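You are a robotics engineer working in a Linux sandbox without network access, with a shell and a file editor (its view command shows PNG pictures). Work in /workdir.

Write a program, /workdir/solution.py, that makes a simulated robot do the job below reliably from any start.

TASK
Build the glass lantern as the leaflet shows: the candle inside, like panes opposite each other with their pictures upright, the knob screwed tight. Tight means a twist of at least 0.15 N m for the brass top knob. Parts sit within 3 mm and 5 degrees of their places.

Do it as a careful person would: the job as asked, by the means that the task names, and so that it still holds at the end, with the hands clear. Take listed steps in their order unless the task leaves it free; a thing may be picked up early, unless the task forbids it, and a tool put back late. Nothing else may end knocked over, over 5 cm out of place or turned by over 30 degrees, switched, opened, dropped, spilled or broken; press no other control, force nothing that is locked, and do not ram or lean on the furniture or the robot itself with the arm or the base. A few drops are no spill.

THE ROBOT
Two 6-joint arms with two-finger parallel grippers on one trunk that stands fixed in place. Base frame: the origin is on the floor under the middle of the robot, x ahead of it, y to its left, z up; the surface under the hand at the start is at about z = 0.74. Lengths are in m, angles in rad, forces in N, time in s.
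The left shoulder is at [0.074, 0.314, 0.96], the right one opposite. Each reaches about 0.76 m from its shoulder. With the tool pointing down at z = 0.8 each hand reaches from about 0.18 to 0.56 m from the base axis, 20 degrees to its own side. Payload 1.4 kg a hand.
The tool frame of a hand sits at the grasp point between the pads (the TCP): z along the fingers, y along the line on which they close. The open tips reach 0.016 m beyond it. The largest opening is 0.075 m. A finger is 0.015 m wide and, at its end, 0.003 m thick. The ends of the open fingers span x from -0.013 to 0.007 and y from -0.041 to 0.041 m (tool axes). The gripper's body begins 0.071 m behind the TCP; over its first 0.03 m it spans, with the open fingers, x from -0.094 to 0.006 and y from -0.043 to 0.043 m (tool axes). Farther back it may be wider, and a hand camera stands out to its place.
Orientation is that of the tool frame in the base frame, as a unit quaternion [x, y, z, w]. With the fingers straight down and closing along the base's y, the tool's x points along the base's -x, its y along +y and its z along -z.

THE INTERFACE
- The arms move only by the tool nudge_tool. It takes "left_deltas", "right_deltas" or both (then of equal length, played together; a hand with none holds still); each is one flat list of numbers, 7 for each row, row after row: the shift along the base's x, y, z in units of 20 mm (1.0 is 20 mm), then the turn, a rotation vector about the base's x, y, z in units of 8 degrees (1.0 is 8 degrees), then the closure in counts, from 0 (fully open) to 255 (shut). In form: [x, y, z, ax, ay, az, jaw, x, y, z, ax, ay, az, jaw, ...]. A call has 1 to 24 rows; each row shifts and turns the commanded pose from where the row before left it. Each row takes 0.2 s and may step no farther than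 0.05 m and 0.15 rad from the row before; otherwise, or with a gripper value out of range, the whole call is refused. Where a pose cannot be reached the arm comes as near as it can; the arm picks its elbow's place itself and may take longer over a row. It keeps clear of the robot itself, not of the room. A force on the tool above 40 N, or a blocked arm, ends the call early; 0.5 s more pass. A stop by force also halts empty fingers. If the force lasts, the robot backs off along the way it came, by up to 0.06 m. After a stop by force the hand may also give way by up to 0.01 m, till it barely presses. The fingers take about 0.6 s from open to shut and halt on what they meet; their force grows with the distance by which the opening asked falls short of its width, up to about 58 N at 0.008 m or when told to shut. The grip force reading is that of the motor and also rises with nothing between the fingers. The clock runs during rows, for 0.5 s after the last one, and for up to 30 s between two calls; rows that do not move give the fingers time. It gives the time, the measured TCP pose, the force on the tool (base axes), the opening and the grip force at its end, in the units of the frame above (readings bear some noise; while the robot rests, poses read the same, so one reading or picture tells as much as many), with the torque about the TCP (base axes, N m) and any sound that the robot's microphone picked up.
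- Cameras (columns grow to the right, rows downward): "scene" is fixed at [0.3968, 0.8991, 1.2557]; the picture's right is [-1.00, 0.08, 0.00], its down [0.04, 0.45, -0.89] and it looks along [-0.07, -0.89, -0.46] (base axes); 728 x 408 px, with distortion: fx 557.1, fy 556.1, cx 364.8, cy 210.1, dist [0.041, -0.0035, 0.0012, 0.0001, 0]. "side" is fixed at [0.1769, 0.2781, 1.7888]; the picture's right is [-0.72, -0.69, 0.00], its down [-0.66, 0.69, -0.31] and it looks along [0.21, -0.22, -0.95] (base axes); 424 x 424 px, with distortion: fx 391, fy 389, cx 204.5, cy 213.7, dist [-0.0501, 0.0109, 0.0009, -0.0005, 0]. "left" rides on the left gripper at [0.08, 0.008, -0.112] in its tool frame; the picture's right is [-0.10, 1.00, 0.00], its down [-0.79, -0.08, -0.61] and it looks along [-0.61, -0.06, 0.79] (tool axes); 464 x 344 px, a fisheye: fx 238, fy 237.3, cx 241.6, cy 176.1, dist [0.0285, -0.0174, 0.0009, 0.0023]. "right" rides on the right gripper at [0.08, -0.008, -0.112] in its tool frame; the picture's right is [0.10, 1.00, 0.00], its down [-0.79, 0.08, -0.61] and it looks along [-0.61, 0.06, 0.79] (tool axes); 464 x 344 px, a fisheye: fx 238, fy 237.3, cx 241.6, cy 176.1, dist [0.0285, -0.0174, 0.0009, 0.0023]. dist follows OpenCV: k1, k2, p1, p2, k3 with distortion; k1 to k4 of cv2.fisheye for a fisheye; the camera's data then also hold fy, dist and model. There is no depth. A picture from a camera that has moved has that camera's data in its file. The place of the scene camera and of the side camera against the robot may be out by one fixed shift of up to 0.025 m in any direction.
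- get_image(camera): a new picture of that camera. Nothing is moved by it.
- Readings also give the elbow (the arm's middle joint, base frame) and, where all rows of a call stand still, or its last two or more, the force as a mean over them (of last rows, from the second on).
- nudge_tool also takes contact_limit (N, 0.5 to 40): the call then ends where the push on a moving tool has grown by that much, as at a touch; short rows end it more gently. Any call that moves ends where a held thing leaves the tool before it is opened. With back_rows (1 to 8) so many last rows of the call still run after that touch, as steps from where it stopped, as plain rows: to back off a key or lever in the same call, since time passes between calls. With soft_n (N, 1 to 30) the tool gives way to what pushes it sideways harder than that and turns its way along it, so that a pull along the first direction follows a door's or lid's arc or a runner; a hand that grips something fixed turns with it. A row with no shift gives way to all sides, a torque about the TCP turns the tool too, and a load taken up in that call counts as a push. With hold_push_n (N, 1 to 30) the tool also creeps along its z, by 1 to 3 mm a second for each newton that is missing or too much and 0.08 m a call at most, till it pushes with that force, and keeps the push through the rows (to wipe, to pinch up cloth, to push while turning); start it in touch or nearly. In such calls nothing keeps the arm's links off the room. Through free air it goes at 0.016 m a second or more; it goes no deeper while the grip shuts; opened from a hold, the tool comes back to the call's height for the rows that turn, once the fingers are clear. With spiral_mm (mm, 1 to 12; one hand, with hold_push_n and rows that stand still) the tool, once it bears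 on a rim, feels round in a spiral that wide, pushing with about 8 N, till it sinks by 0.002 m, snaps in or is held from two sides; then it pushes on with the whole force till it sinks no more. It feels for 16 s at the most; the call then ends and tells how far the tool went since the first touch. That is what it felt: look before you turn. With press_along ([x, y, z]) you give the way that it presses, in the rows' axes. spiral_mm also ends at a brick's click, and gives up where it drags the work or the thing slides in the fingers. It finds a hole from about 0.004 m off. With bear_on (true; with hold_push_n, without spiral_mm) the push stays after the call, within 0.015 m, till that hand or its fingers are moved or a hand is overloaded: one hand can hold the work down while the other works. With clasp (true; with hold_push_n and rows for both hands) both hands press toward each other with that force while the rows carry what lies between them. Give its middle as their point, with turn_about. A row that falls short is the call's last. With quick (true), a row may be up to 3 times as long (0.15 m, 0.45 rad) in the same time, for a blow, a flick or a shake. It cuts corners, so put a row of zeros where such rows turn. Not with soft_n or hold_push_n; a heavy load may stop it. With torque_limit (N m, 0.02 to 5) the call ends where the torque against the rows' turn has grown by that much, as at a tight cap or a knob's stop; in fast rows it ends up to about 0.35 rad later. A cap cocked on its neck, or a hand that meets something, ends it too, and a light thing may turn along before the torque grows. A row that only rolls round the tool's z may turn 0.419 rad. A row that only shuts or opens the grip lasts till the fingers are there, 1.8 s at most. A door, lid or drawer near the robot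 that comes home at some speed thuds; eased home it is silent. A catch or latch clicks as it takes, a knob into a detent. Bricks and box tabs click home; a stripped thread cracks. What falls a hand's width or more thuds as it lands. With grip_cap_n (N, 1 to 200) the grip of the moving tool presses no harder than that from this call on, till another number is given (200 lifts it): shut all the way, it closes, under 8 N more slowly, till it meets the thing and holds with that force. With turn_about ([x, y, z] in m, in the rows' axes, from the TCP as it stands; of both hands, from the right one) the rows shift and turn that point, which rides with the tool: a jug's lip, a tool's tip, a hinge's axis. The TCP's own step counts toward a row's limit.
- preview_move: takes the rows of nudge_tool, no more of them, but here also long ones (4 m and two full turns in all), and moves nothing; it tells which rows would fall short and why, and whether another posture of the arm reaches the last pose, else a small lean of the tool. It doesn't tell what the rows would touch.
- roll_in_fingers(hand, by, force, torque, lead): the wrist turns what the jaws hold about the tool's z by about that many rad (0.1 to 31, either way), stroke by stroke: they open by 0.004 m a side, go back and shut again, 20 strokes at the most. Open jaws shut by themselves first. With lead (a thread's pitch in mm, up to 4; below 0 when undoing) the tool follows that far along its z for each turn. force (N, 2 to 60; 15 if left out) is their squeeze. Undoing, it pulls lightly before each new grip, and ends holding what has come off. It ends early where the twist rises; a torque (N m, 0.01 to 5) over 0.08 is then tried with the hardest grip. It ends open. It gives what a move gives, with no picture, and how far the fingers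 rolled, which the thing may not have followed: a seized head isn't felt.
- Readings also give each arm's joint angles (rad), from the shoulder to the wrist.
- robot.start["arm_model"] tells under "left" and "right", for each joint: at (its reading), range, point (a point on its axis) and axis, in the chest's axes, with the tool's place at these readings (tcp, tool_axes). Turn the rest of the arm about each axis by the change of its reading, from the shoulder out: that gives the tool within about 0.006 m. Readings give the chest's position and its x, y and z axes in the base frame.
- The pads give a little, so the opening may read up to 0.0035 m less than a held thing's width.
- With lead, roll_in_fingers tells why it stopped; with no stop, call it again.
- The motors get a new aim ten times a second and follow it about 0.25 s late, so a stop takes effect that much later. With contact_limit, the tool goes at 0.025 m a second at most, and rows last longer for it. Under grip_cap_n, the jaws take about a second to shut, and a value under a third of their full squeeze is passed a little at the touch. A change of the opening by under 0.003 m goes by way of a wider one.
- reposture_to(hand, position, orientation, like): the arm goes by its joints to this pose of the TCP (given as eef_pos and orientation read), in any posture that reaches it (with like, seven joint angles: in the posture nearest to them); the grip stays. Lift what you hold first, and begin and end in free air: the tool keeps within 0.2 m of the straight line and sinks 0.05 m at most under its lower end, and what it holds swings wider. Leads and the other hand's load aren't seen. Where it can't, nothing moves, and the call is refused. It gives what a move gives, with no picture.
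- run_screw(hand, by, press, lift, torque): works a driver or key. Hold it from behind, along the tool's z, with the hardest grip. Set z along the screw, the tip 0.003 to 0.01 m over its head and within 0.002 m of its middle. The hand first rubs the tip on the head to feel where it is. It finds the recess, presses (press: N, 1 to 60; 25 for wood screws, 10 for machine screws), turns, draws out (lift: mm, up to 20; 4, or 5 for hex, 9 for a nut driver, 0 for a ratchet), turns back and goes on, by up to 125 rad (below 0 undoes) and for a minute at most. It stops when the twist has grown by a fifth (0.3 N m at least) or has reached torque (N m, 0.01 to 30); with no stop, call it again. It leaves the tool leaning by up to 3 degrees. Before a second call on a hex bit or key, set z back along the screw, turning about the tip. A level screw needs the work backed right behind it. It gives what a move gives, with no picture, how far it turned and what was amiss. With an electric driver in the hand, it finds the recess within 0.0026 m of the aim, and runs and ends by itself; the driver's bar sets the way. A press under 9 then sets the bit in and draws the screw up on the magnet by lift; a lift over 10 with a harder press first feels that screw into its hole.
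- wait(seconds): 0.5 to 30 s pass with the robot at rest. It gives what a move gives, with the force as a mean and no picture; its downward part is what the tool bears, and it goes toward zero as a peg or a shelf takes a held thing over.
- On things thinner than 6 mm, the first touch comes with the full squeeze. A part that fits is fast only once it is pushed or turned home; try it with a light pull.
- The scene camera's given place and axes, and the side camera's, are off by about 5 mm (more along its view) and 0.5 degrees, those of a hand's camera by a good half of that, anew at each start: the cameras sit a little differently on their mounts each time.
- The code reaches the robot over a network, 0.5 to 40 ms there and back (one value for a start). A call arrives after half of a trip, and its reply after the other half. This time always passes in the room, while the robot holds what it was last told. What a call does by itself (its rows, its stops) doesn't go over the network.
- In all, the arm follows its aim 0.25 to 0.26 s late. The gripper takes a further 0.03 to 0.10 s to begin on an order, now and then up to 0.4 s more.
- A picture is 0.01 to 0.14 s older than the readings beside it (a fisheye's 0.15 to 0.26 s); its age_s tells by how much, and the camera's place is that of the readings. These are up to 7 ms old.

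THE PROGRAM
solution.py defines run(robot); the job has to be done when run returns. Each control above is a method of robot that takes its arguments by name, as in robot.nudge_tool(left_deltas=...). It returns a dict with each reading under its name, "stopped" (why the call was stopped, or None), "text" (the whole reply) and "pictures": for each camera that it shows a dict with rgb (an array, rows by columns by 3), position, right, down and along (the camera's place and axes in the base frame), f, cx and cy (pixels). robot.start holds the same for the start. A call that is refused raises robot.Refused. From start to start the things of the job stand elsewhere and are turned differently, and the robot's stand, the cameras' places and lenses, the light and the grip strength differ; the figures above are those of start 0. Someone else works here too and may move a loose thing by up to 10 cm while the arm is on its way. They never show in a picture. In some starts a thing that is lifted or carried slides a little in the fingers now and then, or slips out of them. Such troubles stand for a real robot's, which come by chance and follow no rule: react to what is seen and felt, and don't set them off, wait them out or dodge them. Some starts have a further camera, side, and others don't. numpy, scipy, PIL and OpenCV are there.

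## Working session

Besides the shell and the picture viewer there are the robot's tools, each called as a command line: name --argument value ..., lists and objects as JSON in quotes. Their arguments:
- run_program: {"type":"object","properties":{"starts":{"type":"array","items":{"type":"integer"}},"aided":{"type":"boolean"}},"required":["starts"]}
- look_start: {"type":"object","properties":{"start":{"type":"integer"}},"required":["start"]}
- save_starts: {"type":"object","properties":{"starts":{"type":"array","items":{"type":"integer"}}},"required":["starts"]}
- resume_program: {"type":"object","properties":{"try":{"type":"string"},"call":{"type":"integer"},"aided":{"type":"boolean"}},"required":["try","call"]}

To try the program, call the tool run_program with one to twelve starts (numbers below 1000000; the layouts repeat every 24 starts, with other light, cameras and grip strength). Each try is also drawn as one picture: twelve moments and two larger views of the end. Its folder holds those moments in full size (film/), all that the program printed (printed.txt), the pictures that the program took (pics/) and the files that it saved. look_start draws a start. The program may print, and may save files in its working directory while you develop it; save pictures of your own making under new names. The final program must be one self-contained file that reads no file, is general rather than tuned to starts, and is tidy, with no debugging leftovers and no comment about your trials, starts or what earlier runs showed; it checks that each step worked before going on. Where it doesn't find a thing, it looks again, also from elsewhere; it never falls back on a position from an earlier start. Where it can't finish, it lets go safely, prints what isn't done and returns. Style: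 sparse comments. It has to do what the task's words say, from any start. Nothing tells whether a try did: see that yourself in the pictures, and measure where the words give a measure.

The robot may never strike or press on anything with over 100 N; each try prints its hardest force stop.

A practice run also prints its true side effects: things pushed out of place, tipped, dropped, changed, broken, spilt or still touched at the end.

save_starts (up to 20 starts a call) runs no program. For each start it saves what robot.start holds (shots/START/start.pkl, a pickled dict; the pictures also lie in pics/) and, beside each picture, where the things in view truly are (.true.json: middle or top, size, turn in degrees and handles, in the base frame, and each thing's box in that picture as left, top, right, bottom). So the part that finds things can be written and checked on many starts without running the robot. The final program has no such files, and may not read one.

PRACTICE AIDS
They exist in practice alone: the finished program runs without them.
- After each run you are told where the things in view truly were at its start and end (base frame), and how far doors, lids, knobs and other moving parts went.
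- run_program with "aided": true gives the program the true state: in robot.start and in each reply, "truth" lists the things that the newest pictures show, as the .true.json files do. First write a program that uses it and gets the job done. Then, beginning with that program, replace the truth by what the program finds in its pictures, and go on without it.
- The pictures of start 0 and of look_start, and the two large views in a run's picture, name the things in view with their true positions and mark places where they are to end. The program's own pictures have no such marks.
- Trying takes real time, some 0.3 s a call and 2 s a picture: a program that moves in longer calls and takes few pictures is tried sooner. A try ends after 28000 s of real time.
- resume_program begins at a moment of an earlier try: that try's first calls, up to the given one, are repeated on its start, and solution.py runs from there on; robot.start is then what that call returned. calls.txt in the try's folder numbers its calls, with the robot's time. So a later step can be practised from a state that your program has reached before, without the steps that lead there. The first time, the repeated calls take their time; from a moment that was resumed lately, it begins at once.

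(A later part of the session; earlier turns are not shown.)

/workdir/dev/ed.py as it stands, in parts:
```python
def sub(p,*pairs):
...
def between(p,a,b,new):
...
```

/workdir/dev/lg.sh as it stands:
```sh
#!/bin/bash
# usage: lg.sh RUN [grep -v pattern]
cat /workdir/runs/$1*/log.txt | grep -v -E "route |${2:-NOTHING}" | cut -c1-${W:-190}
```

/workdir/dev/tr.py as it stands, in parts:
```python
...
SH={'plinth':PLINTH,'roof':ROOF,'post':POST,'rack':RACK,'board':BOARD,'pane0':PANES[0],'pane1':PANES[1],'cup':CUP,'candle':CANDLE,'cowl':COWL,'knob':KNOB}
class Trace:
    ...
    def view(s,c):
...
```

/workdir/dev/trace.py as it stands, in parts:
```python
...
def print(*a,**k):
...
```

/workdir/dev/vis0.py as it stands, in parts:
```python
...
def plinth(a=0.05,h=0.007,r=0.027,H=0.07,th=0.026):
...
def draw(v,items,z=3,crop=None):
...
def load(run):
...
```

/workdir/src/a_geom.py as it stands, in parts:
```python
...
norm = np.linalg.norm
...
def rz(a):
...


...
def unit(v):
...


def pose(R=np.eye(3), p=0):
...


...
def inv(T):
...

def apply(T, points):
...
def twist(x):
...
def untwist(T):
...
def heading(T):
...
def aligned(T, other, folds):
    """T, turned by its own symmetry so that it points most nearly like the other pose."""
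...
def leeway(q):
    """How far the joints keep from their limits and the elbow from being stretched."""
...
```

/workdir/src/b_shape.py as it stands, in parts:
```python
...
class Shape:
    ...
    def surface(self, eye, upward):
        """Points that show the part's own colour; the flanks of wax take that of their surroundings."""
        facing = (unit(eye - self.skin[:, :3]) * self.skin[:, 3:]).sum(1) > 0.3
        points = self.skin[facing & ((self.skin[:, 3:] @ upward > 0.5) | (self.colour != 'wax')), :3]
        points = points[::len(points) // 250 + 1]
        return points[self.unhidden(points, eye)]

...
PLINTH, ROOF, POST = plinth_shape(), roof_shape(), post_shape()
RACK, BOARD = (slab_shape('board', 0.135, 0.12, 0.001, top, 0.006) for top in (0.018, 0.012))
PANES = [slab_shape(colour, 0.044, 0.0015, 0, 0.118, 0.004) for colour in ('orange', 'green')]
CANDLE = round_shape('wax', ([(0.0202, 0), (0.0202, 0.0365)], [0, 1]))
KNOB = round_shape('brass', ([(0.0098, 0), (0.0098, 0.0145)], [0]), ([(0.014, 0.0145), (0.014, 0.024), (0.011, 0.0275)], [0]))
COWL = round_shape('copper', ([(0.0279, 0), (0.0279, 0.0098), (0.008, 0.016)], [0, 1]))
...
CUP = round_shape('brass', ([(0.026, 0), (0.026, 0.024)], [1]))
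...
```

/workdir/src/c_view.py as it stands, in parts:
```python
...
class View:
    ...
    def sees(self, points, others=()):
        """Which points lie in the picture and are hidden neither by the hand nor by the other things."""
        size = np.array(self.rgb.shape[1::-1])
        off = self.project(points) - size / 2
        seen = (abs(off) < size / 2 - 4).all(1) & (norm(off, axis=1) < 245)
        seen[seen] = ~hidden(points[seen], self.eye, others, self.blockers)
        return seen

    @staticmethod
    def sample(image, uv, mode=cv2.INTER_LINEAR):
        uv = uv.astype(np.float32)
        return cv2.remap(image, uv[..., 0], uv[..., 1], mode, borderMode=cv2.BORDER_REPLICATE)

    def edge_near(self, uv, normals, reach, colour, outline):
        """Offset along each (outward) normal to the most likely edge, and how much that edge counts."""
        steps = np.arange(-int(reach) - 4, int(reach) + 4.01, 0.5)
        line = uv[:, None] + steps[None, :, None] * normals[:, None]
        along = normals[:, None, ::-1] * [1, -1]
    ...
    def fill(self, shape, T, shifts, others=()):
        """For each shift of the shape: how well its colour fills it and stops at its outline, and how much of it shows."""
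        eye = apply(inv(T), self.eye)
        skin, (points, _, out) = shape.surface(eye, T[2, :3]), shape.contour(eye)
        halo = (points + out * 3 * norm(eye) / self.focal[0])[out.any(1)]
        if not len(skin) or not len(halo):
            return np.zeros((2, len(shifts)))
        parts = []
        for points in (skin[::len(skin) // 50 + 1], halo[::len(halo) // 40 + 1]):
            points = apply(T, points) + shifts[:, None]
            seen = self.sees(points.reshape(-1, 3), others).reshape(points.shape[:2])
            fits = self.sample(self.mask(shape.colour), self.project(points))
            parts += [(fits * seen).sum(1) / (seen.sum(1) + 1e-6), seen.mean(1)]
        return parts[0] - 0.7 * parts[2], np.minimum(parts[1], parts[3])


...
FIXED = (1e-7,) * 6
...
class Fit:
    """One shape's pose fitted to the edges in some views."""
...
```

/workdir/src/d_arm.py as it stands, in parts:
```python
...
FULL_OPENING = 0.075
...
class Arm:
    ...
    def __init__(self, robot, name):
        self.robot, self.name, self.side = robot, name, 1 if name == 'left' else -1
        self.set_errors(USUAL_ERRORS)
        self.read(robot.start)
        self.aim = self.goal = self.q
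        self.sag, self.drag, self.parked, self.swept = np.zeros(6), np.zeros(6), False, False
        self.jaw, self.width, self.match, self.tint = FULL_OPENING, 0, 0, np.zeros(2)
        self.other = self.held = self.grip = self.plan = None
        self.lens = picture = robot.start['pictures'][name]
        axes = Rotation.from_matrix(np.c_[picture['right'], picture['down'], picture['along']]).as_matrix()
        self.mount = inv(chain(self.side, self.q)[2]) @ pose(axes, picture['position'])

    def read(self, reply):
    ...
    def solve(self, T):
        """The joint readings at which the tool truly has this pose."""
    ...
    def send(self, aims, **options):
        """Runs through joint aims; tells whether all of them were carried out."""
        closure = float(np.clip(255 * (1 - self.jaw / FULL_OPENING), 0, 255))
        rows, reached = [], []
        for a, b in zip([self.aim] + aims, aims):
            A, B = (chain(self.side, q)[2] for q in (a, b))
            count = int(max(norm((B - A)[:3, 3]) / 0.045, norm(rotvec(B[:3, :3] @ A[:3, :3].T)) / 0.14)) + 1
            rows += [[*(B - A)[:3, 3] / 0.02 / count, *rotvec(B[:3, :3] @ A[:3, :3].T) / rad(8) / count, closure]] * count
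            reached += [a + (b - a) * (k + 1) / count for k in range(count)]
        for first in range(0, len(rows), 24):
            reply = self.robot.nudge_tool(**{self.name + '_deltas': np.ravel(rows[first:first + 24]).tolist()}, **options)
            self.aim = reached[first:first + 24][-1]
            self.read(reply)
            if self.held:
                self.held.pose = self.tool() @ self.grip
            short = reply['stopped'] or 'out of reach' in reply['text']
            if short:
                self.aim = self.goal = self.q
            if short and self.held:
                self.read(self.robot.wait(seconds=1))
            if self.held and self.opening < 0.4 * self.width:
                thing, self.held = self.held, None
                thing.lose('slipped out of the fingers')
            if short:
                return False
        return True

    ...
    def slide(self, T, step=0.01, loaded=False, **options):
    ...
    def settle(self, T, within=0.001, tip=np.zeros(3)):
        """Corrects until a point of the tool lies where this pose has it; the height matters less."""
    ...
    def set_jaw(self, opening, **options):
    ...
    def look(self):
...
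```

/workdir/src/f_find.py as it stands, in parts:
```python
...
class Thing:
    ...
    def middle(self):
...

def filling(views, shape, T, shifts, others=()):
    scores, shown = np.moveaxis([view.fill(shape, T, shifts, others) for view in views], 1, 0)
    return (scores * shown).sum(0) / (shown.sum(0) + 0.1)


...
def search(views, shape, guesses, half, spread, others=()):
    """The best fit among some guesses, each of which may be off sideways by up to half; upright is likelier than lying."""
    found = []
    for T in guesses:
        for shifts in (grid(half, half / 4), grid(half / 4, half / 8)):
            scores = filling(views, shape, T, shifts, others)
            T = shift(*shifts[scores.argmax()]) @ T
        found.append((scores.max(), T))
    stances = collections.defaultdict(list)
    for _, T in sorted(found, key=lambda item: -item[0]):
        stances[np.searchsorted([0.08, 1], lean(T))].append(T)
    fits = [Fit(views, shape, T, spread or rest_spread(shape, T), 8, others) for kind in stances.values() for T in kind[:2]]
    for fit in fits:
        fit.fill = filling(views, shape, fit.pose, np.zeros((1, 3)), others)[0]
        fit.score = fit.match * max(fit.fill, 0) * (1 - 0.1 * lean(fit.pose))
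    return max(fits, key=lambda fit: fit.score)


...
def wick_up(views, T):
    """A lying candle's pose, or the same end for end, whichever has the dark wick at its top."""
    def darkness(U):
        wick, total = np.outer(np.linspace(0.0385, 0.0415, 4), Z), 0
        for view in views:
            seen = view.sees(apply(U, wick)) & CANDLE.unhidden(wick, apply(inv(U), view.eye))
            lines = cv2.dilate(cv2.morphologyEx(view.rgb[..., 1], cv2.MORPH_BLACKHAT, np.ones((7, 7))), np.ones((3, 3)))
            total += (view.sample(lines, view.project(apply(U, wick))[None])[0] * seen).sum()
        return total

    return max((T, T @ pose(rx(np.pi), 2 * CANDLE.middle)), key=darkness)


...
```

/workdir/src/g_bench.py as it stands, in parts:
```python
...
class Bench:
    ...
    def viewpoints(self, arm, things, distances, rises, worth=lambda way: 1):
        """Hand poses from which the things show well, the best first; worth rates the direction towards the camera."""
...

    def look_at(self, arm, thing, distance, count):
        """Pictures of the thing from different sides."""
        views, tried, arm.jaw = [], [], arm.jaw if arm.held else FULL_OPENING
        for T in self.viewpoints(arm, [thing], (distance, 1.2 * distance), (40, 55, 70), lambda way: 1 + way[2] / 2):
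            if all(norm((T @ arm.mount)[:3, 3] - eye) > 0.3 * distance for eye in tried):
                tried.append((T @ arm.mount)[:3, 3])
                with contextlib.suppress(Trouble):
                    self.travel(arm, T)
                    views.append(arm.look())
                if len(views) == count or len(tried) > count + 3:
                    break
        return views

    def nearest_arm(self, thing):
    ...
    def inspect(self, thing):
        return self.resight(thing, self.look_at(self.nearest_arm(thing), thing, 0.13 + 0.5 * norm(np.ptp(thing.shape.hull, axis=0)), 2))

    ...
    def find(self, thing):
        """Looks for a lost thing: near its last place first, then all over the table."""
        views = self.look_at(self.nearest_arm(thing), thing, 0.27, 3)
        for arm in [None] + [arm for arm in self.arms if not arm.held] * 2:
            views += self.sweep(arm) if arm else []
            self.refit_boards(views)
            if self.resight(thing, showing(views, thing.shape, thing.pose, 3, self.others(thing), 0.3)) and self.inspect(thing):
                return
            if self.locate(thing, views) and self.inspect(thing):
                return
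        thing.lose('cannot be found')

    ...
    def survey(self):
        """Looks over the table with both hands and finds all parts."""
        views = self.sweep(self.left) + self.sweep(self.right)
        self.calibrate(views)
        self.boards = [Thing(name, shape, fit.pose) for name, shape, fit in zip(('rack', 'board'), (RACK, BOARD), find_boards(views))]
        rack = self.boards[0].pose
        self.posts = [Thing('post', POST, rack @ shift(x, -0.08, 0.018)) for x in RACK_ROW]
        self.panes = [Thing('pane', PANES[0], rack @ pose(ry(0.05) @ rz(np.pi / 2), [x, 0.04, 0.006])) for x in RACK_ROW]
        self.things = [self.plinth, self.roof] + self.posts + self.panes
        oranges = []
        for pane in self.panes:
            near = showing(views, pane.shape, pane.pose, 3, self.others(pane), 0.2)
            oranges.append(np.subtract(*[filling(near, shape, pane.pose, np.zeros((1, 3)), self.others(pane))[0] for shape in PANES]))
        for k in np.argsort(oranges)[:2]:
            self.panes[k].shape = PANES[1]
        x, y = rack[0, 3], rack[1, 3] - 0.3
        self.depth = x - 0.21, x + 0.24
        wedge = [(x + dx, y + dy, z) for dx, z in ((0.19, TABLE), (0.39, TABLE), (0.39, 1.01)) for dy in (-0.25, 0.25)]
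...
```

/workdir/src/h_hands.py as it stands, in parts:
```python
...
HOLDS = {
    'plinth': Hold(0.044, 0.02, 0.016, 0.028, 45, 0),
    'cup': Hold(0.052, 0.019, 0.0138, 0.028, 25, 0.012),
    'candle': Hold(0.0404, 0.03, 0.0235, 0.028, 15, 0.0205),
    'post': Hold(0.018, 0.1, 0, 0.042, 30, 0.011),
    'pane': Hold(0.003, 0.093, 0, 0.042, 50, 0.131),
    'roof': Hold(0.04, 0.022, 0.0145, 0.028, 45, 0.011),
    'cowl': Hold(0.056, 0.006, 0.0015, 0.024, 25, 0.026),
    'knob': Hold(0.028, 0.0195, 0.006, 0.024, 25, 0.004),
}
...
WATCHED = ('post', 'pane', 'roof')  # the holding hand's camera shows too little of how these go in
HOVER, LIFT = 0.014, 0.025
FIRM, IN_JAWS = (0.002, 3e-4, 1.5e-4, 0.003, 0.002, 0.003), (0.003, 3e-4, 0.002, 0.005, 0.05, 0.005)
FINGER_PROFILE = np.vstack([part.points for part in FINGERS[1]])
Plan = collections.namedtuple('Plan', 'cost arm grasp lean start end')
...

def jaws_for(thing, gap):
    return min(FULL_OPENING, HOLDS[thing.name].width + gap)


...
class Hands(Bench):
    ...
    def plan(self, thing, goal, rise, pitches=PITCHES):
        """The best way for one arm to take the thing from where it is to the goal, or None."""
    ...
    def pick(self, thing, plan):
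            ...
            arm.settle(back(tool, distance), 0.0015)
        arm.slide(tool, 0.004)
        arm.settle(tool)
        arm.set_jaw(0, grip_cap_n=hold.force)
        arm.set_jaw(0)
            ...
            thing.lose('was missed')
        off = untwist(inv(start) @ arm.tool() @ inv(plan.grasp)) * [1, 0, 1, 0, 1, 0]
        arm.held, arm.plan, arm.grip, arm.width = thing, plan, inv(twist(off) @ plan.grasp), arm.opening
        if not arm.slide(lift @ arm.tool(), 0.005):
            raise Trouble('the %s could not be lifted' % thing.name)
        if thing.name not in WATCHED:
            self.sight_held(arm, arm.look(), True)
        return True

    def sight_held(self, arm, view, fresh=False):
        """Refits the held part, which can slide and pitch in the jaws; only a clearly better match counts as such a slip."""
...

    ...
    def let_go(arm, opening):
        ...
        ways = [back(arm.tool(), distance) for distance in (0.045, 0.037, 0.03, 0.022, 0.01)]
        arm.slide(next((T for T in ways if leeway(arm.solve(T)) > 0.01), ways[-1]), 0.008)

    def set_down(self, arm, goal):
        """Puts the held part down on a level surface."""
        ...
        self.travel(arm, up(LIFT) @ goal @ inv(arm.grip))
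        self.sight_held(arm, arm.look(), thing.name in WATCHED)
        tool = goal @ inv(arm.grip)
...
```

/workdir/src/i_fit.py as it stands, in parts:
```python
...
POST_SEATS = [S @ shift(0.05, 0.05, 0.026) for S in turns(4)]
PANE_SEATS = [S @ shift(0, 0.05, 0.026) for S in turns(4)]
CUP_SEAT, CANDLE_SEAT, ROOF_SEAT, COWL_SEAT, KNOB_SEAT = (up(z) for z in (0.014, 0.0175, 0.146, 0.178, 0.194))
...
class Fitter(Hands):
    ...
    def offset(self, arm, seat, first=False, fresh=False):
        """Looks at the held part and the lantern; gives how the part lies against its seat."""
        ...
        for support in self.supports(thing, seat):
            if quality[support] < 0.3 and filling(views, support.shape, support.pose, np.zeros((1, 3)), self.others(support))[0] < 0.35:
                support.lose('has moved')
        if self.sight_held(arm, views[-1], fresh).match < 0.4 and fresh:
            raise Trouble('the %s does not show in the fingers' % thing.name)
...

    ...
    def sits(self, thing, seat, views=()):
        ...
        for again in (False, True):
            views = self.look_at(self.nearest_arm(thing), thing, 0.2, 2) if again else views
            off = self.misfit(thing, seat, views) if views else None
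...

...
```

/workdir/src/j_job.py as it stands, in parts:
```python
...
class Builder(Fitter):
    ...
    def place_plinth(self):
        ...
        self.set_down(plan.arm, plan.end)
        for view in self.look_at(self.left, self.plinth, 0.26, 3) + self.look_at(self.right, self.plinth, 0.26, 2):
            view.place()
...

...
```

View /workdir/v/a.png

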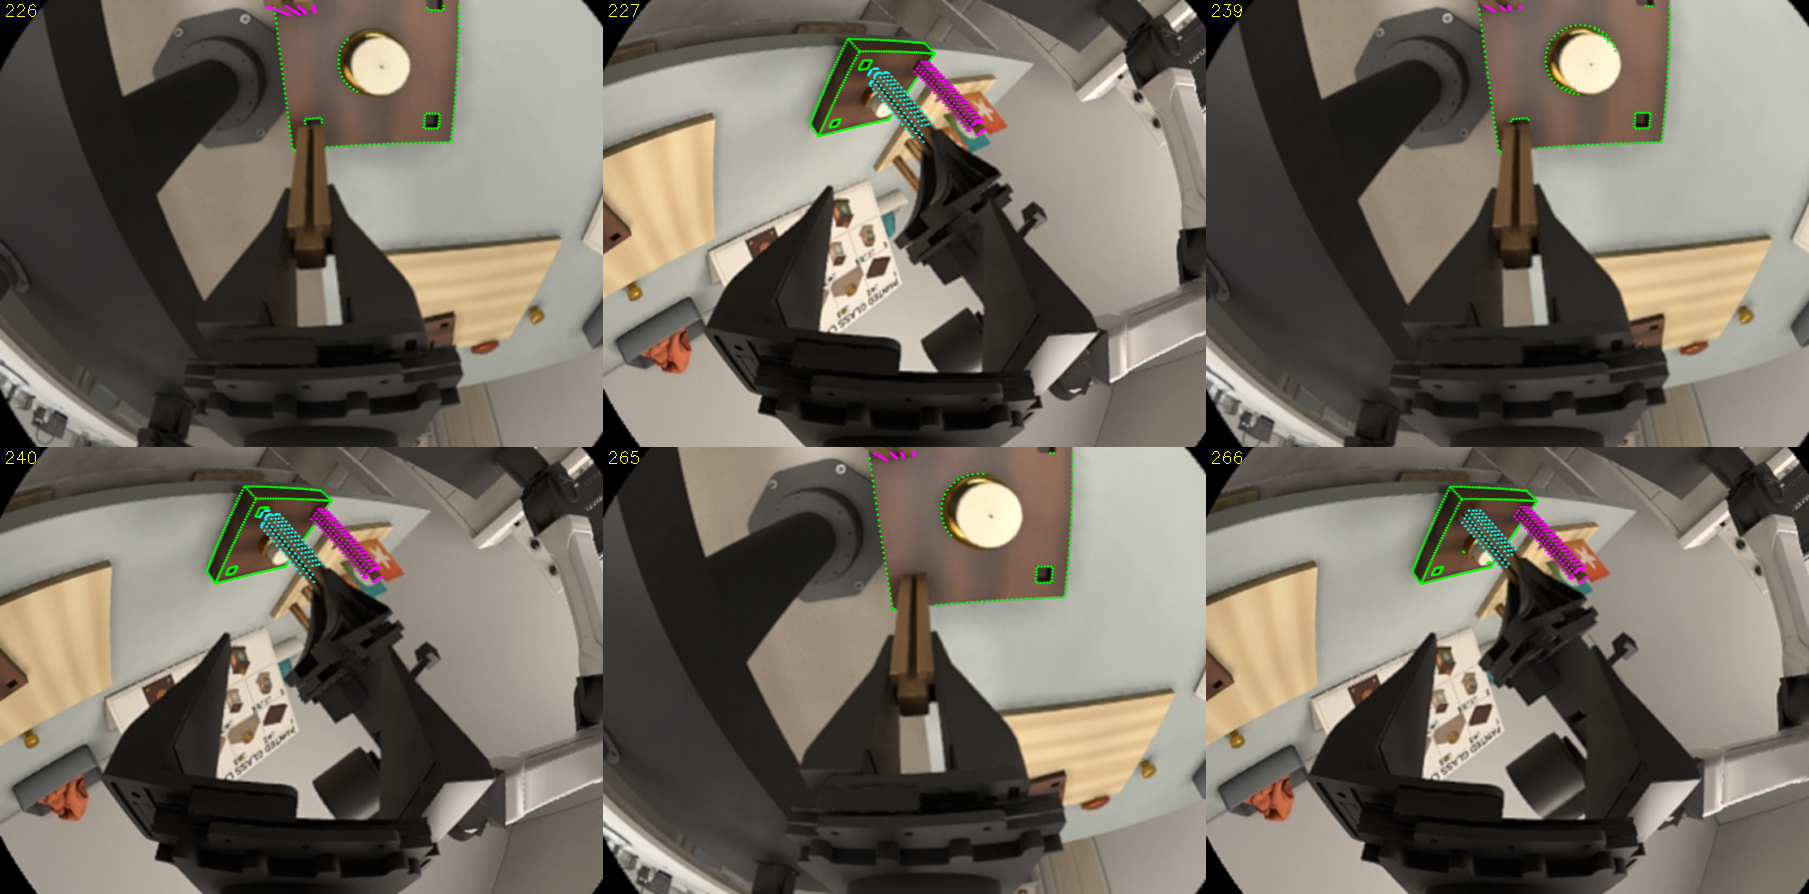

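```bash
cd /workdir; export OMP_NUM_THREADS=1; W=200 dev/lg.sh 031_start54 | awk '($1>=536 && $1<=570)'; cat > /tmp/c2.py <<'EOF'
import sys,pickle,glob,numpy as np
V,drawn,moves=pickle.load(open('/workdir/runs/031_start54/trace.pkl','rb'))
for m in moves:
    if 545<m[0]<570:
        h=[k[:-7] for k in m[2] if 'deltas' in k] or ['right'];h=h[0]
        print(m[0],m[1],{k:v for k,v in m[2].items() if 'deltas' not in k},[ (k,len(v)//7) for k,v in m[2].items() if 'deltas' in k],m[3][h+'_eef_pos'],m[3][h+'_ft_force'],m[3][h+'_opening'],m[3][h+'_finger_force'],m[3]['stopped'])
for v in V:
    if 540<v['call']<570: print(v['call'],[(x['name'][:9],x['centre'],x['tilt']) for x in v['truth'] if any(k in x['name'] for k in('cowl','lantern roof'))],(v['tool'][:3,3]*1e3).round())
EOF
python /tmp/c2.py
```

```text
538   work - - 75 67 - | 74 73 40 - 77 err[0.1 -1.1 -0.2] t0/0
538   misfit roof m0.75 n588 [0.1 -0.1 0.9][-0.5 -0.2 0.0] true [-0.1 0.2 0.0] t0
538 STEP 12 done; resume at call 536 clock 826 cpu 4
538  pick cowl right cost 1.21 pitch -30 lean 0
542   resight cowl True m0.81 f0.86 n89 err[-0.4 -2.1 -0.7] t17/17 0.0s
544   resight cowl True m0.73 f0.91 n88 err[0.3 -2.8 -0.4] t17/17 0.0s
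551   held cowl m65 n74 g[-5.6 -0.3 19.8][0.0 -29.8 -0.0] op53.7 err[0.2 -0.8 0.2] t18/17
551  insert cowl
554   work - 74 - - 74 - off[-3.5 -3.1 30.5][0.2 2.6 -0.4] rel[-0.3 0.1 0.5] t2 m63 n80 g[-5.5 -0.3 25.5][-0.1 -32.1 0.0]
560   work - 77 - - 81 - off[-0.5 1.2 30.8][0.1 0.0 0.0] rel[-0.3 0.4 0.8] t1 m62 n80 g[-5.5 -0.3 25.5][-0.1 -32.1 0.0]
563   work - 78 - - - - off[0.2 0.5 32.3][-0.1 -0.1 -0.0] rel[-0.0 0.6 0.3] t1 m62 n80 g[-5.5 -0.3 25.5][-0.1 -32.1 0.0]
564     slide [-0.2 0.8 16.7][0.1 0.1 0.0] aim z 19.0 F [ 0.   0.6 -1.4]
565   work - 73 - - 74 - off[-0.8 0.3 16.5][0.0 0.0 -0.0] rel[0.8 -0.0 0.5] t1 m59 n80 g[-5.5 -0.3 25.5][-0.1 -32.1 0.0]
566   !! nudge_tool stopped in row 7 (right hand): the held thing left the tool; the commanded pose is now the measured one | right joints allow a turn about the tool's z of: [2.094, -1.92] stopped in
567   !! wait None | 
567 TROUBLE Trying again: the cowl slipped out of the fingers.
568   !! nudge_tool stopped in row 8 (right hand): the held thing left the tool; the commanded pose is now the measured one | right joints allow a turn about the tool's z of: [2.094, -1.92] heard: thu
546 nudge_tool {} [('right_deltas', 4)] [0.5872, -0.3679, 0.7694] [-0.9, 0.0, 0.2] 0.0716 0.0 None
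547 nudge_tool {} [('right_deltas', 2)] [0.5857, -0.3669, 0.7671] [3.6, -0.5, -0.9] 0.0716 0.1 None
548 nudge_tool {'grip_cap_n': 25} [('right_deltas', 3)] [0.5851, -0.3669, 0.7693] [-1.1, 0.1, 0.2] 0.0537 20.4 None
549 nudge_tool {} [('right_deltas', 3)] [0.5852, -0.3669, 0.7693] [-0.6, 0.5, -0.1] 0.0537 20.7 None
550 nudge_tool {} [('right_deltas', 7)] [0.5847, -0.366, 0.7911] [5.6, -0.6, -1.5] 0.0537 20.4 None
552 nudge_tool {} [('right_deltas', 24)] [0.4704, 0.0316, 0.9854] [2.1, 1.6, 0.1] 0.0537 20.8 None
553 nudge_tool {} [('right_deltas', 13)] [0.3525, 0.0985, 0.9803] [0.0, -0.4, -0.3] 0.0531 23.4 None
555 nudge_tool {} [('right_deltas', 2)] [0.3501, 0.1007, 0.9796] [1.2, 2.2, 0.6] 0.0531 23.4 None
556 nudge_tool {} [('right_deltas', 2)] [0.3511, 0.1013, 0.9796] [1.0, -1.0, -1.0] 0.0531 23.4 None
557 nudge_tool {} [('right_deltas', 2)] [0.3507, 0.1027, 0.9811] [-1.4, -0.7, -1.4] 0.0531 23.6 None
558 nudge_tool {} [('right_deltas', 2)] [0.3502, 0.1029, 0.9806] [0.9, 1.3, -1.1] 0.0531 22.9 None
559 nudge_tool {} [('right_deltas', 2)] [0.3504, 0.1017, 0.9809] [-0.3, -0.1, -0.6] 0.0531 23.2 None
561 nudge_tool {} [('right_deltas', 2)] [0.3511, 0.1011, 0.9809] [-1.6, -2.4, -2.0] 0.0531 23.8 None
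562 nudge_tool {} [('right_deltas', 2)] [0.3517, 0.1016, 0.9819] [-0.8, -0.6, -0.1] 0.0531 23.4 None
564 nudge_tool {'contact_limit': 16} [('right_deltas', 8)] [0.3512, 0.1012, 0.9665] [0.0, 0.6, -1.4] 0.0531 23.5 None
566 nudge_tool {'contact_limit': 16} [('right_deltas', 7)] [0.3508, 0.1031, 0.9568] [-2.0, -2.8, -0.6] 0.0368 0.0 stopped in row 7 (right hand): the held thing left the tool; the commanded pose is now the measured one
567 wait {'seconds': 1} [] [0.3528, 0.1025, 0.9588] [2.5, 3.7, 0.7] 0.006 0.1 None
568 nudge_tool {} [('right_deltas', 23)] [0.4304, -0.0962, 0.9658] [-2.4, -1.2, -1.2] 0.0 40.6 stopped in row 8 (right hand): the held thing left the tool; the commanded pose is now the measured one
569 nudge_tool {} [('right_deltas', 17)] [0.2059, -0.445, 0.9805] [1.0, 0.4, 0.1] 0.0 40.4 None
542 [('lantern r', [0.356, 0.103, 0.915], 0), ('copper co', [0.586, -0.365, 0.756], 17)] [ 579. -353.  838.]
544 [('lantern r', [0.356, 0.103, 0.915], 0), ('copper co', [0.586, -0.365, 0.756], 17)] [ 582. -360.  792.]
551 [('lantern r', [0.356, 0.103, 0.915], 0), ('copper co', [0.585, -0.365, 0.777], 17)] [ 584. -364.  790.]
554 [('lantern r', [0.356, 0.103, 0.915], 0), ('copper co', [0.357, 0.099, 0.956], 2)] [353.  94. 974.]
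560 [('lantern r', [0.356, 0.103, 0.915], 0), ('copper co', [0.355, 0.103, 0.956], 1)] [351.  97. 974.]
563 [('lantern r', [0.356, 0.103, 0.915], 0), ('copper co', [0.356, 0.103, 0.958], 1)] [353.  97. 976.]
565 [('lantern r', [0.356, 0.103, 0.915], 0), ('copper co', [0.355, 0.102, 0.942], 1)] [352.  97. 960.]
```

```bash
cd /workdir; cp -r src /tmp/src_031; cat > /tmp/e1.py <<'EOF'
exec(open('/workdir/dev/ed.py').read())
# colour evidence
sub('src/b_shape.py',("""        facing = (unit(eye - self.skin[:, :3]) * self.skin[:, 3:]).sum(1) > 0.3
        points = self.skin[facing & ((self.skin[:, 3:] @ upward > 0.5) | (self.colour != 'wax')), :3]
""","""        facing = (unit(eye - self.skin[:, :3]) * self.skin[:, 3:]).sum(1)
        points = self.skin[(facing > 0.45) & (self.skin[:, 3:] @ upward > 0.5) if self.colour == 'wax' else facing > 0.3, :3]
"""))
sub('src/c_view.py',("if not len(skin) or not len(halo):","if len(skin) < 8 or not len(halo):"))
sub('src/f_find.py',("""def filling(views, shape, T, shifts, others=()):
    scores, shown = np.moveaxis([view.fill(shape, T, shifts, others) for view in views], 1, 0)
    return (scores * shown).sum(0) / (shown.sum(0) + 0.1)
""","""def filling(views, shape, T, shifts=np.zeros((1, 3)), others=()):
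    \"\"\"How well the shape's colour fills it in all views; middling where none of them tells.\"\"\"
    scores, shown = np.moveaxis([view.fill(shape, T, shifts, others) for view in views], 1, 0)
    return ((scores * shown).sum(0) + 0.04) / (shown.sum(0) + 0.1)
"""),
("""            scores = filling(views, shape, T, shifts, others)
""","""            scores = filling(views, shape, T, shifts, others) - 0.01 * norm(shifts, axis=1) / half
"""),
("fit.fill = filling(views, shape, fit.pose, np.zeros((1, 3)), others)[0]","fit.fill = filling(views, shape, fit.pose, others=others)[0]"),
("""whichever has the dark wick at its top.\"\"\"
    def darkness(U):""","""whichever has the thin line of the wick at its top.\"\"\"
    def wick_shows(U):"""),
("""            lines = cv2.dilate(cv2.morphologyEx(view.rgb[..., 1], cv2.MORPH_BLACKHAT, np.ones((7, 7))), np.ones((3, 3)))
""","""            lines = [cv2.morphologyEx(view.rgb[..., 1], kind, np.ones((5, 5))) for kind in (cv2.MORPH_BLACKHAT, cv2.MORPH_TOPHAT)]
            lines = cv2.dilate(np.maximum(*lines), np.ones((3, 3)))
"""),("key=darkness","key=wick_shows"))
sub('src/g_bench.py',("filling(near, shape, pane.pose, np.zeros((1, 3)), self.others(pane))","filling(near, shape, pane.pose, others=self.others(pane))"),
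("""    def look_at(self, arm, thing, distance, count):
        \"\"\"Pictures of the thing from different sides.\"\"\"""","""    def look_at(self, arm, things, distance, count):
        \"\"\"Pictures of the things from different sides.\"\"\""""),
("self.viewpoints(arm, [thing], (distance,","self.viewpoints(arm, things, (distance,"),
("self.look_at(self.nearest_arm(thing), thing, 0.13","self.look_at(self.nearest_arm(thing), [thing], 0.13"),
("self.look_at(self.nearest_arm(thing), thing, 0.27","self.look_at(self.nearest_arm(thing), [thing], 0.27"))
sub('src/j_job.py',("self.look_at(self.left, self.plinth, 0.26, 3) + self.look_at(self.right, self.plinth, 0.26, 2)","self.look_at(self.left, [self.plinth], 0.26, 3) + self.look_at(self.right, [self.plinth], 0.26, 2)"))
# arm
sub('src/d_arm.py',("self.sag, self.drag, self.parked, self.swept = np.zeros(6), np.zeros(6), False, False","self.sag, self.drag = np.zeros((2, 6))\n        self.parked = self.swept = self.engaged = False"),
("self.jaw, self.width, self.match, self.tint = FULL_OPENING, 0, 0, np.zeros(2)\n        self.other = self.held = self.grip = self.plan = None","self.jaw, self.width, self.tint = FULL_OPENING, 0, np.zeros(2)\n        self.other = self.held = self.grip = self.plan = self.sighted = None"),
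("if self.held and self.opening < 0.4 * self.width:","if self.held and (self.opening < 0.4 * self.width or 'left the tool' in reply['text']):"))
# hands
sub('src/h_hands.py',("0.0138, 0.028, 25,","0.0138, 0.028, 35,"),("0.0235, 0.028, 15,","0.0235, 0.028, 20,"),("0, 0.042, 30,","0, 0.042, 45,"),("0.0015, 0.024, 25,","0.0015, 0.024, 45,"),("0.006, 0.024, 25,","0.006, 0.024, 40,"),
("FIRM, IN_JAWS = (0.002, 3e-4, 1.5e-4, 0.003, 0.002, 0.003), (0.003, 3e-4, 0.002, 0.005, 0.05, 0.005)","FIRM, IN_JAWS = (0.002, 4e-4, 1.5e-4, 0.004, 0.002, 0.004), (0.003, 4e-4, 0.002, 0.005, 0.04, 0.005)"),
("""def jaws_for(thing, gap):""","""def squared(grip, grasp):
    \"\"\"The grip without what the jaws rule out: the part can only slide and pitch between them.\"\"\"
    return inv(grasp) @ twist(untwist(grasp @ grip) * [1, 0, 1, 0, 1, 0])


def jaws_for(thing, gap):"""),
("""        arm.slide(tool, 0.004)
        arm.settle(tool)
        arm.set_jaw(0, grip_cap_n""","""        arm.engaged = True
        arm.slide(tool, 0.004)
        arm.settle(tool)
        arm.set_jaw(0, grip_cap_n"""),
("""        off = untwist(inv(start) @ arm.tool() @ inv(plan.grasp)) * [1, 0, 1, 0, 1, 0]
        arm.held, arm.plan, arm.grip, arm.width = thing, plan, inv(twist(off) @ plan.grasp), arm.opening
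""","""        arm.held, arm.plan, arm.grip, arm.width = thing, plan, squared(inv(arm.tool()) @ start, plan.grasp), arm.opening
"""),
("self.sight_held(arm, arm.look(), True)","self.sight_held(arm, [arm.look()], True)"),
("self.sight_held(arm, arm.look(), thing.name in WATCHED)","self.sight_held(arm, [arm.look()], thing.name in WATCHED)"),
("""        arm.slide(next((T for T in ways if leeway(arm.solve(T)) > 0.01), ways[-1]), 0.008)
""","""        arm.slide(next((T for T in ways if leeway(arm.solve(T)) > 0.01), ways[-1]), 0.008)
        arm.engaged = False
"""))
between('src/h_hands.py',"    def sight_held(","    @staticmethod\n    def let_go",'''    def sight_held(self, arm, views, fresh=False):
        """Refits the held part; only a clearly better match, with enough of the part in sight, counts as a slip."""
        thing, tool = arm.held, arm.tool()
        last, start, others = tool @ arm.grip, tool @ squared(arm.grip, arm.plan.grasp), self.others(thing)
        fit = Fit(views, thing.shape, start, IN_JAWS if fresh and len(views) > 1 else FIRM, 4, others, last)
        usual, count = (0, 0) if fresh else (arm.sighted.match, arm.sighted.count)
        if not fresh:
            kept = Fit(views, thing.shape, last, FIXED, 1, others)
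            fit = fit if fit.match > max(kept.match + 0.06, 0.75 * usual) and fit.count > 0.55 * count else kept
        if fresh or fit.match < 0.85 * usual:
            slips = [(0, 0, 0), (0.004, 0, 0), (-0.004, 0, 0), (0, 0.005, 0), (0, -0.004, 0), (0, 0, 0.07), (0, 0, -0.07)]
            slips += [(x, z, a) for x in (-0.006, 0.006) for z in (0, 0.01) for a in (-0.15, 0, 0.15)] * int(fit.match < 0.4)
            seeds = [tool @ twist([x, 0, z, 0, a, 0]) @ arm.grip for x, z, a in slips]
            best = max((Fit(views, thing.shape, start, IN_JAWS, 8, others, seed) for seed in seeds), key=lambda fit: fit.match)
            doubt = 0.07 + 0.6 / np.sqrt(best.count + 1) + 0.4 * min(0.2, norm(untwist(inv(start) @ best.pose)[3:]))
            if best.match > max(fit.match + doubt, 0.75 * usual) and best.count > max(0.7 * fit.count, 0.55 * count):
                fit = best
        arm.grip, arm.sighted, thing.pose = inv(tool) @ fit.pose, fit if fresh else arm.sighted, fit.pose
        return fit

''')
sub('src/i_fit.py',("filling(views, support.shape, support.pose, np.zeros((1, 3)), self.others(support))","filling(views, support.shape, support.pose, others=self.others(support))"),
("self.sight_held(arm, views[-1], fresh)","self.sight_held(arm, views, fresh)"),
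("self.look_at(self.nearest_arm(thing), thing, 0.2, 2)","self.look_at(self.nearest_arm(thing), [thing], 0.2, 2)"))
EOF
python /tmp/e1.py
cat > dev/replay.py <<'EOF'
# python dev/replay.py RUN... : re-runs the estimator on the recorded pictures of watched insertions
import sys,os
runs=sys.argv[1:];sys.argv=['x']
exec(open('/workdir/dev/tr.py').read())
if os.environ.get('SRC'):
    for f in sorted(glob.glob(os.environ['SRC']+'/*.py')): exec(compile(open(f).read(),f,'exec'))
    SH.update({'plinth':PLINTH,'roof':ROOF,'post':POST,'rack':RACK,'board':BOARD,'pane0':PANES[0],'pane1':PANES[1],'cup':CUP,'candle':CANDLE,'cowl':COWL,'knob':KNOB})
exec(os.environ.get('X',''))
TRUE={'lantern plinth':'plinth','lantern roof':'roof','grooved post':'post','starfish pane':'pane','sand dollar pane':'pane','brass candle cup':'cup','stub candle':'candle','copper cowl':'cowl','brass top knob':'knob'}
SEATS={'post':POST_SEATS,'pane':PANE_SEATS,'cup':[CUP_SEAT],'candle':[CANDLE_SEAT],'roof':[ROOF_SEAT],'cowl':[COWL_SEAT],'knob':[KNOB_SEAT]}
def bench(v):
    B=object.__new__(Builder);B.things=[t for t in v.things if t.name not in('rack','board')];B.boards=[t for t in v.things if t.name in('rack','board')]
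    for t in B.things: setattr(B,t.name,t)
    for t in B.things:
        for s in SEATS.get(t.name,()):
            L=inv(B.plinth.pose)@t.pose
            if norm((L-s)[:3,3])<.004: t.seat=aligned(s,L,t.shape.folds);t.play=inv(t.seat)@L
    return B
def truerel(v2,B,t,yaw):
    tr=[x for v in v2 for x in v.truth];p=[x for x in tr if x['name']=='lantern plinth'];c=[x for x in tr if TRUE.get(x['name'])==t.name]
    m=apply(t.pose,np.array([0,0,{'roof':.029}.get(t.name,t.shape.middle[2])]))
    if not p or not c: return np.full(3,np.nan)
    x=min(c,key=lambda x:norm(m-x['centre']));return apply(inv(B.plinth.pose),m)-.013*Z-(np.array(x['centre'])-p[0]['centre'])@rz(yaw)
if __name__=='__main__' and runs:
  E=collections.defaultdict(list)
  for run in runs:
    t=Trace(run);cur=None;last=-99;old=None
    for c,d in sorted(t.V.items()):
        w=t.V.get(c+1)
        if not(d['held'] in WATCHED and w and w['side']!=d['side']): continue
        vs=[t.view(c),t.view(c+1)];arm=vs[0].arm;vs[1].arm.held=None
        key=sum(x.seat is not None for x in bench(vs[0]).things if norm((x.pose-vs[0].tool@d['grip'])[:3,3])>1e-3),d['held']
        first=key!=old;old=key
        if first:
            B=bench(vs[0]);held=min(B.things,key=lambda x:norm((x.pose-vs[0].tool@d['grip'])[:3,3]));held.seat=None
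            L=inv(B.plinth.pose)@held.pose;seat=aligned(min(SEATS[held.name],key=lambda s:norm((L-s)[:2,3])),L,held.shape.folds);grip=grip0=d['grip'];st={};yaw=heading(B.plinth.pose);o=[];E[held.name].append((run[-2:],c,o))
        arm.held,arm.grip,arm.plan=held,grip,Plan(0,arm,inv(grip0),0,0,0);arm.__dict__.update(st);arm.other=vs[1].arm;arm.look=lambda:vs[0];vs[1].arm.look=lambda:vs[1];held.pose=arm.tool()@grip
        z=(inv(B.plinth.pose@seat)@held.pose)[2,3];fresh=first or z>HOLDS[held.name].entry+.002
        try: off=B.offset(arm,seat,first,fresh)
        except Trouble as e: print(run,c,e);old=None;continue
        grip=arm.grip;st={k:v for k,v in arm.__dict__.items() if k in('match','sighted')}
        e=truerel(vs,B,held,yaw)@seat[:3,:3]*1e3;o.append(e)
        if os.environ.get('V'): print(c,held.name,fresh,'off',off[:3]*1e3,np.degrees(off[3:]),'err',e,'g',untwist(inv(grip0)@grip)[:3]*1e3,np.degrees(untwist(inv(grip0)@grip)[3:]),'m%.2f'%(arm.sighted.match if hasattr(arm,'sighted') else arm.match))
  for k,L in E.items():
    M=np.array([np.nanmedian(o,0) for r,c,o in L if o]);A=np.vstack([o for r,c,o in L if o])
    print(k,len(M),'rms of medians',np.sqrt(np.nanmean(M**2,0)),'rms all',np.sqrt(np.nanmean(A**2,0)),'worst',[(r,c,np.nanmax(abs(np.array(o)),0).round(1)) for r,c,o in L if o and np.nanmax(abs(np.array(o)))>2.2])
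EOF
export OMP_NUM_THREADS=1; R="030_start50 030_start51 031_start52 031_start54 031_start55"; (SRC=/tmp/src_031 python dev/replay.py $R > /tmp/o1.txt 2>&1 &) ; time python dev/replay.py $R; sleep 5; echo OLD; cat /tmp/o1.txt
```

```text
031_start52 488 the post has moved
031_start52 564 the post has moved
031_start55 445 the post has moved
pane 19 rms of medians [1.06 1.1  1.17] rms all [1.14 1.19 1.19] worst [('50', 316, array([1.8, 2.6, 2.3])), ('51', 343, array([2.3, 1.5, 1.4])), ('52', 332, array([3.1, 1.6, 2. ])), ('52', 407, array([2.9, 1. , 1.8])), ('52', 445, array([1.2, 4.5, 1.8])), ('55', 340, array([1. , 2.5, 1.9]))]
roof 6 rms of medians [2.03 1.23 0.15] rms all [2.81 2.13 0.49] worst [('52', 479, array([2.2, 1.8, 0.1])), ('52', 491, array([3.4, 4.2, 1.1])), ('52', 568, array([4.4, 4.9, 1.1]))]
post 12 rms of medians [0.55 0.38 0.78] rms all [0.59 0.44 1.  ] worst [('55', 286, array([1. , 0.6, 4.5]))]
OLD
Traceback (most recent call last):
  File "/workdir/dev/replay.py", line 39, in <module>
    try: off=B.offset(arm,seat,first,fresh)
             ~~~~~~~~^^^^^^^^^^^^^^^^^^^^^^
  File "/tmp/src_031/i_fit.py", line 98, in offset
    if self.sight_held(arm, views[-1], fresh).match < 0.4 and fresh:
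       ~~~~~~~~~~~~~~~^^^^^^^^^^^^^^^^^^^^^^^
  File "/tmp/src_031/h_hands.py", line 153, in sight_held
    if best.match > max(fit.match + doubt, 0.75 * arm.match * (not fresh)) and best.count > 0.7 * fit.count:
                                                  ^^^^^^^^^
AttributeError: 'Arm' object has no attribute 'match'
real	1m42.947s
user	1m41.890s
sys	0m0.775s
```

```bash
cd /workdir; sed -i "s/grip=grip0=d\['grip'\];st={}/grip=grip0=d['grip'];st={'match':0}/" dev/replay.py; export OMP_NUM_THREADS=1; R="030_start50 030_start51 031_start52 031_start54 031_start55"; (SRC=/tmp/src_031 python dev/replay.py $R > /tmp/o1.txt 2>&1 &) ; V=1 python dev/replay.py 031_start52 031_start55 2>&1 | grep -E "^[0-9]+ pane" | cut -c1-170; sleep 45; echo OLD; cat /tmp/o1.txt
```

```text
332 pane True off [ -1.23  -1.08 148.16] [-0.8  -0.55  0.7 ] err [-2.37  1.48  1.16] g [-2.39  0.78  1.63] [-0.61 -0.28  0.2 ] m0.71
337 pane True off [ -0.41   0.71 136.24] [-0.31 -0.58  0.19] err [-2.61  1.43  1.23] g [-2.44  1.1   1.69] [-0.61 -0.3   0.44] m0.73
340 pane True off [ -2.71   1.92 136.56] [-0.03 -0.24  0.22] err [-2.78  1.35  1.56] g [-3.    1.18  1.65] [-0.53 -0.21  0.43] m0.74
343 pane False off [ -2.5    0.82 122.02] [-0.33 -0.1   0.19] err [-2.63  1.57  2.02] g [-3.    1.18  1.65] [-0.53 -0.21  0.43] m0.74
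346 pane False off [ -2.18   0.49 110.37] [-0.27 -0.16  0.11] err [-2.44  1.41  1.37] g [-3.    1.18  1.65] [-0.53 -0.21  0.43] m0.74
350 pane False off [-1.61  0.96  1.6 ] [-0.11 -0.64  0.2 ] err [-3.1   1.6   1.59] g [-3.    1.18  1.65] [-0.53 -0.21  0.43] m0.74
373 pane True off [ -0.31  -0.65 144.75] [-0.04  0.65 -0.34] err [0.04 0.88 1.74] g [ 0.49 -0.41  1.65] [-0.33  0.29 -0.  ] m0.86
377 pane True off [ -0.5   -0.01 136.14] [-0.25  0.03  0.32] err [0.04 1.63 2.14] g [0.48 0.06 1.38] [-0.12  0.12  0.26] m0.84
380 pane False off [  0.7   -0.98 125.64] [0.03 0.24 0.4 ] err [-0.81  1.32  1.64] g [0.48 0.06 1.38] [-0.12  0.12  0.26] m0.84
383 pane False off [  0.17  -0.53 114.38] [0.19 0.24 0.26] err [-1.51  1.28  1.38] g [0.48 0.06 1.38] [-0.12  0.12  0.26] m0.84
387 pane False off [ 0.36 -0.2   1.86] [ 0.39  0.36 -0.35] err [0.17 0.81 1.86] g [0.48 0.06 1.38] [-0.12  0.12  0.26] m0.84
407 pane True off [  0.51  -0.85 147.82] [-0.66 -0.6   0.58] err [-2.48 -0.53  1.81] g [ 0.02 -0.05  0.62] [-0.45 -0.15  0.52] m0.88
412 pane True off [ -0.02  -0.47 136.36] [-0.14 -0.2   0.05] err [-2.87  0.42  1.36] g [-0.49  0.06  0.24] [-0.4  -0.01  0.58] m0.87
415 pane False off [ -1.5   -1.6  121.78] [-0.61  0.2   0.35] err [-2.34 -0.2   0.77] g [-0.49  0.06  0.24] [-0.4  -0.01  0.58] m0.87
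418 pane False off [ -1.46  -0.5  112.94] [-0.36 -0.17  0.25] err [-2.83  0.99  0.94] g [-0.49  0.06  0.24] [-0.4  -0.01  0.58] m0.87
422 pane False off [-1.62 -0.56  0.11] [ 0.56 -0.69 -1.87] err [-1.85 -0.27  0.11] g [-0.49  0.06  0.24] [-0.4  -0.01  0.58] m0.87
445 pane True off [  1.21  -1.11 151.14] [-0.32  0.3  -0.02] err [0.34 4.46 0.13] g [-1.21  0.89  1.44] [-0.19 -0.4  -0.36] m0.59
448 pane True off [  0.41  -1.96 135.43] [0.26 0.04 0.01] err [ 1.04  3.28 -0.58] g [ 0.3   0.81 -0.86] [-0.19  0.37  0.14] m0.75
451 pane False off [  0.13  -1.28 122.77] [ 0.8  -0.07 -0.02] err [ 0.16  2.16 -0.23] g [ 0.77  0.09 -0.88] [0.01 0.42 0.14] m0.75
454 pane False off [  0.01  -0.13 112.02] [ 0.53 -0.14  0.13] err [0.71 1.46 0.02] g [ 0.77  0.09 -0.88] [0.01 0.42 0.14] m0.75
458 pane False off [ 0.95  0.24 -1.78] [ 0.04 -0.12  1.08] err [ 1.19  1.   -1.78] g [ 0.77  0.09 -0.88] [0.01 0.42 0.14] m0.75
340 pane True off [  2.25   2.31 141.26] [-0.34  0.94  0.04] err [0.11 1.79 1.25] g [ 0.46  0.7  -2.51] [-0.28  0.73 -0.96] m0.71
343 pane True off [  0.65   1.72 135.86] [-0.2   0.13 -0.9 ] err [-0.29  2.01  1.86] g [ 0.93  1.58 -2.68] [-0.17  0.51 -1.32] m0.72
346 pane False off [  0.59   1.44 124.19] [ 0.17 -0.28 -0.8 ] err [0.31 2.39 1.19] g [ 0.93  1.58 -2.68] [-0.17  0.51 -1.32] m0.72
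349 pane False off [ -0.7    1.09 113.11] [-0.05 -0.06 -1.28] err [0.64 1.99 1.11] g [ 0.93  1.58 -2.68] [-0.17  0.51 -1.32] m0.72
353 pane False off [-1.23  1.72  1.31] [ 0.07 -0.49 -1.11] err [-1.    2.48  1.31] g [ 0.93  1.58 -2.68] [-0.17  0.51 -1.32] m0.72
374 pane True off [  1.11  -2.44 138.86] [-0.05 -0.28  0.32] err [-0.39  0.49  0.85] g [ 2.48  0.17 -5.93] [ 0.07 -0.65  0.43] m0.76
379 pane True off [ -0.11   0.27 134.67] [-0.19 -0.28  0.07] err [ 0.3  -0.71  0.67] g [ 2.93 -0.2  -6.03] [-0.02 -0.8   0.1 ] m0.76
382 pane False off [  0.3    0.33 126.41] [-0.33 -0.25  0.04] err [-0.39 -0.65  0.41] g [ 2.98 -0.   -5.56] [ 0.01 -0.83  0.23] m0.76
385 pane False off [  0.48   0.19 113.74] [-0.21 -0.41  0.17] err [ 0.65 -0.94  0.74] g [ 2.98 -0.   -5.56] [ 0.01 -0.83  0.23] m0.76
389 pane False off [ 0.44 -0.28  0.58] [-0.29 -0.61  0.6 ] err [ 0.11 -0.11  0.58] g [ 2.98 -0.   -5.56] [ 0.01 -0.83  0.23] m0.76
414 pane True off [  3.68   3.09 145.47] [0.03 0.41 0.56] err [ 0.45 -0.1   1.46] g [ 4.21 -0.01  0.06] [-0.05 -0.32  0.14] m0.82
424 pane True off [ -1.75  -0.5  137.09] [-0.1  -0.28  0.04] err [0.35 0.49 1.09] g [ 3.94 -0.08  0.56] [-0.16 -0.5   0.21] m0.81
427 pane True off [ -1.17  -0.35 135.16] [-0.2  -0.38  0.01] err [0.68 0.75 1.15] g [ 3.35 -0.06  0.87] [-0.21 -0.6   0.19] m0.82
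431 pane True off [  0.62   0.41 137.31] [-0.4  -0.28  0.62] err [0.39 0.77 1.31] g [ 3.85 -0.16  0.58] [-0.2  -0.69  0.16] m0.81
434 pane False off [  0.96  -0.78 123.92] [-0.62 -0.39  0.07] err [-0.81  0.98  0.92] g [ 3.85 -0.16  0.58] [-0.2  -0.69  0.16] m0.81
437 pane False off [  1.09  -0.93 113.71] [-0.37 -0.13  0.87] err [-0.22  0.43  0.7 ] g [2.64 0.03 0.82] [-0.14 -0.73  0.06] m0.81
441 pane False off [0.92 0.56 0.72] [ 0.23 -0.46  0.02] err [-0.03  0.29  0.72] g [2.64 0.03 0.82] [-0.14 -0.73  0.06] m0.81
OLD
031_start52 575 the post has moved
031_start52 717 the post has moved
031_start55 445 the post has moved
pane 19 rms of medians [0.65 1.08 1.1 ] rms all [0.8  1.23 1.53] worst [('50', 316, array([1.8, 2.3, 2.3])), ('52', 332, array([0.8, 1.3, 2.3])), ('52', 445, array([0.9, 5.6, 1.6])), ('55', 340, array([3.1, 0.9, 1.9])), ('55', 414, array([ 1. ,  1.4, 10.1]))]
roof 5 rms of medians [2.19 0.76 0.57] rms all [3.39 1.31 0.87] worst [('51', 415, array([2.8, 1.2, 0.8])), ('52', 479, array([9.2, 3.6, 1.9])), ('52', 641, array([4.5, 2.5, 1.1]))]
post 12 rms of medians [1.33 1.09 0.76] rms all [1.6  1.23 0.85] worst [('52', 213, array([3.9, 1.6, 1.6])), ('54', 226, array([3. , 1.6, 1.3])), ('55', 286, array([1.9, 3.4, 1.9]))]
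```

```bash
cd /workdir; export OMP_NUM_THREADS=1; cat > /tmp/c4.py <<'EOF'
import sys;sys.argv=['x']
exec(open('/workdir/dev/tr.py').read())
im=[]
for run,c in(('031_start52',337),('031_start52',412),('031_start55',343),('031_start55',431),('030_start50',316),('030_start51',343)):
    v=Trace(run).view(c);sh=PANES[0];T=v.tool@v.arm.grip
    for it in([],[(sh,T)]):
        a=draw(v,it,4);im.append(a[100:1100,int(v.centre[0]*4)-130:int(v.centre[0]*4)+25] if v.arm.side==1 else a[100:1100,900:1055])
cv2.imwrite('/workdir/v/a.png',np.hstack(im))
EOF
python /tmp/c4.py
```

```text
(no output)
```

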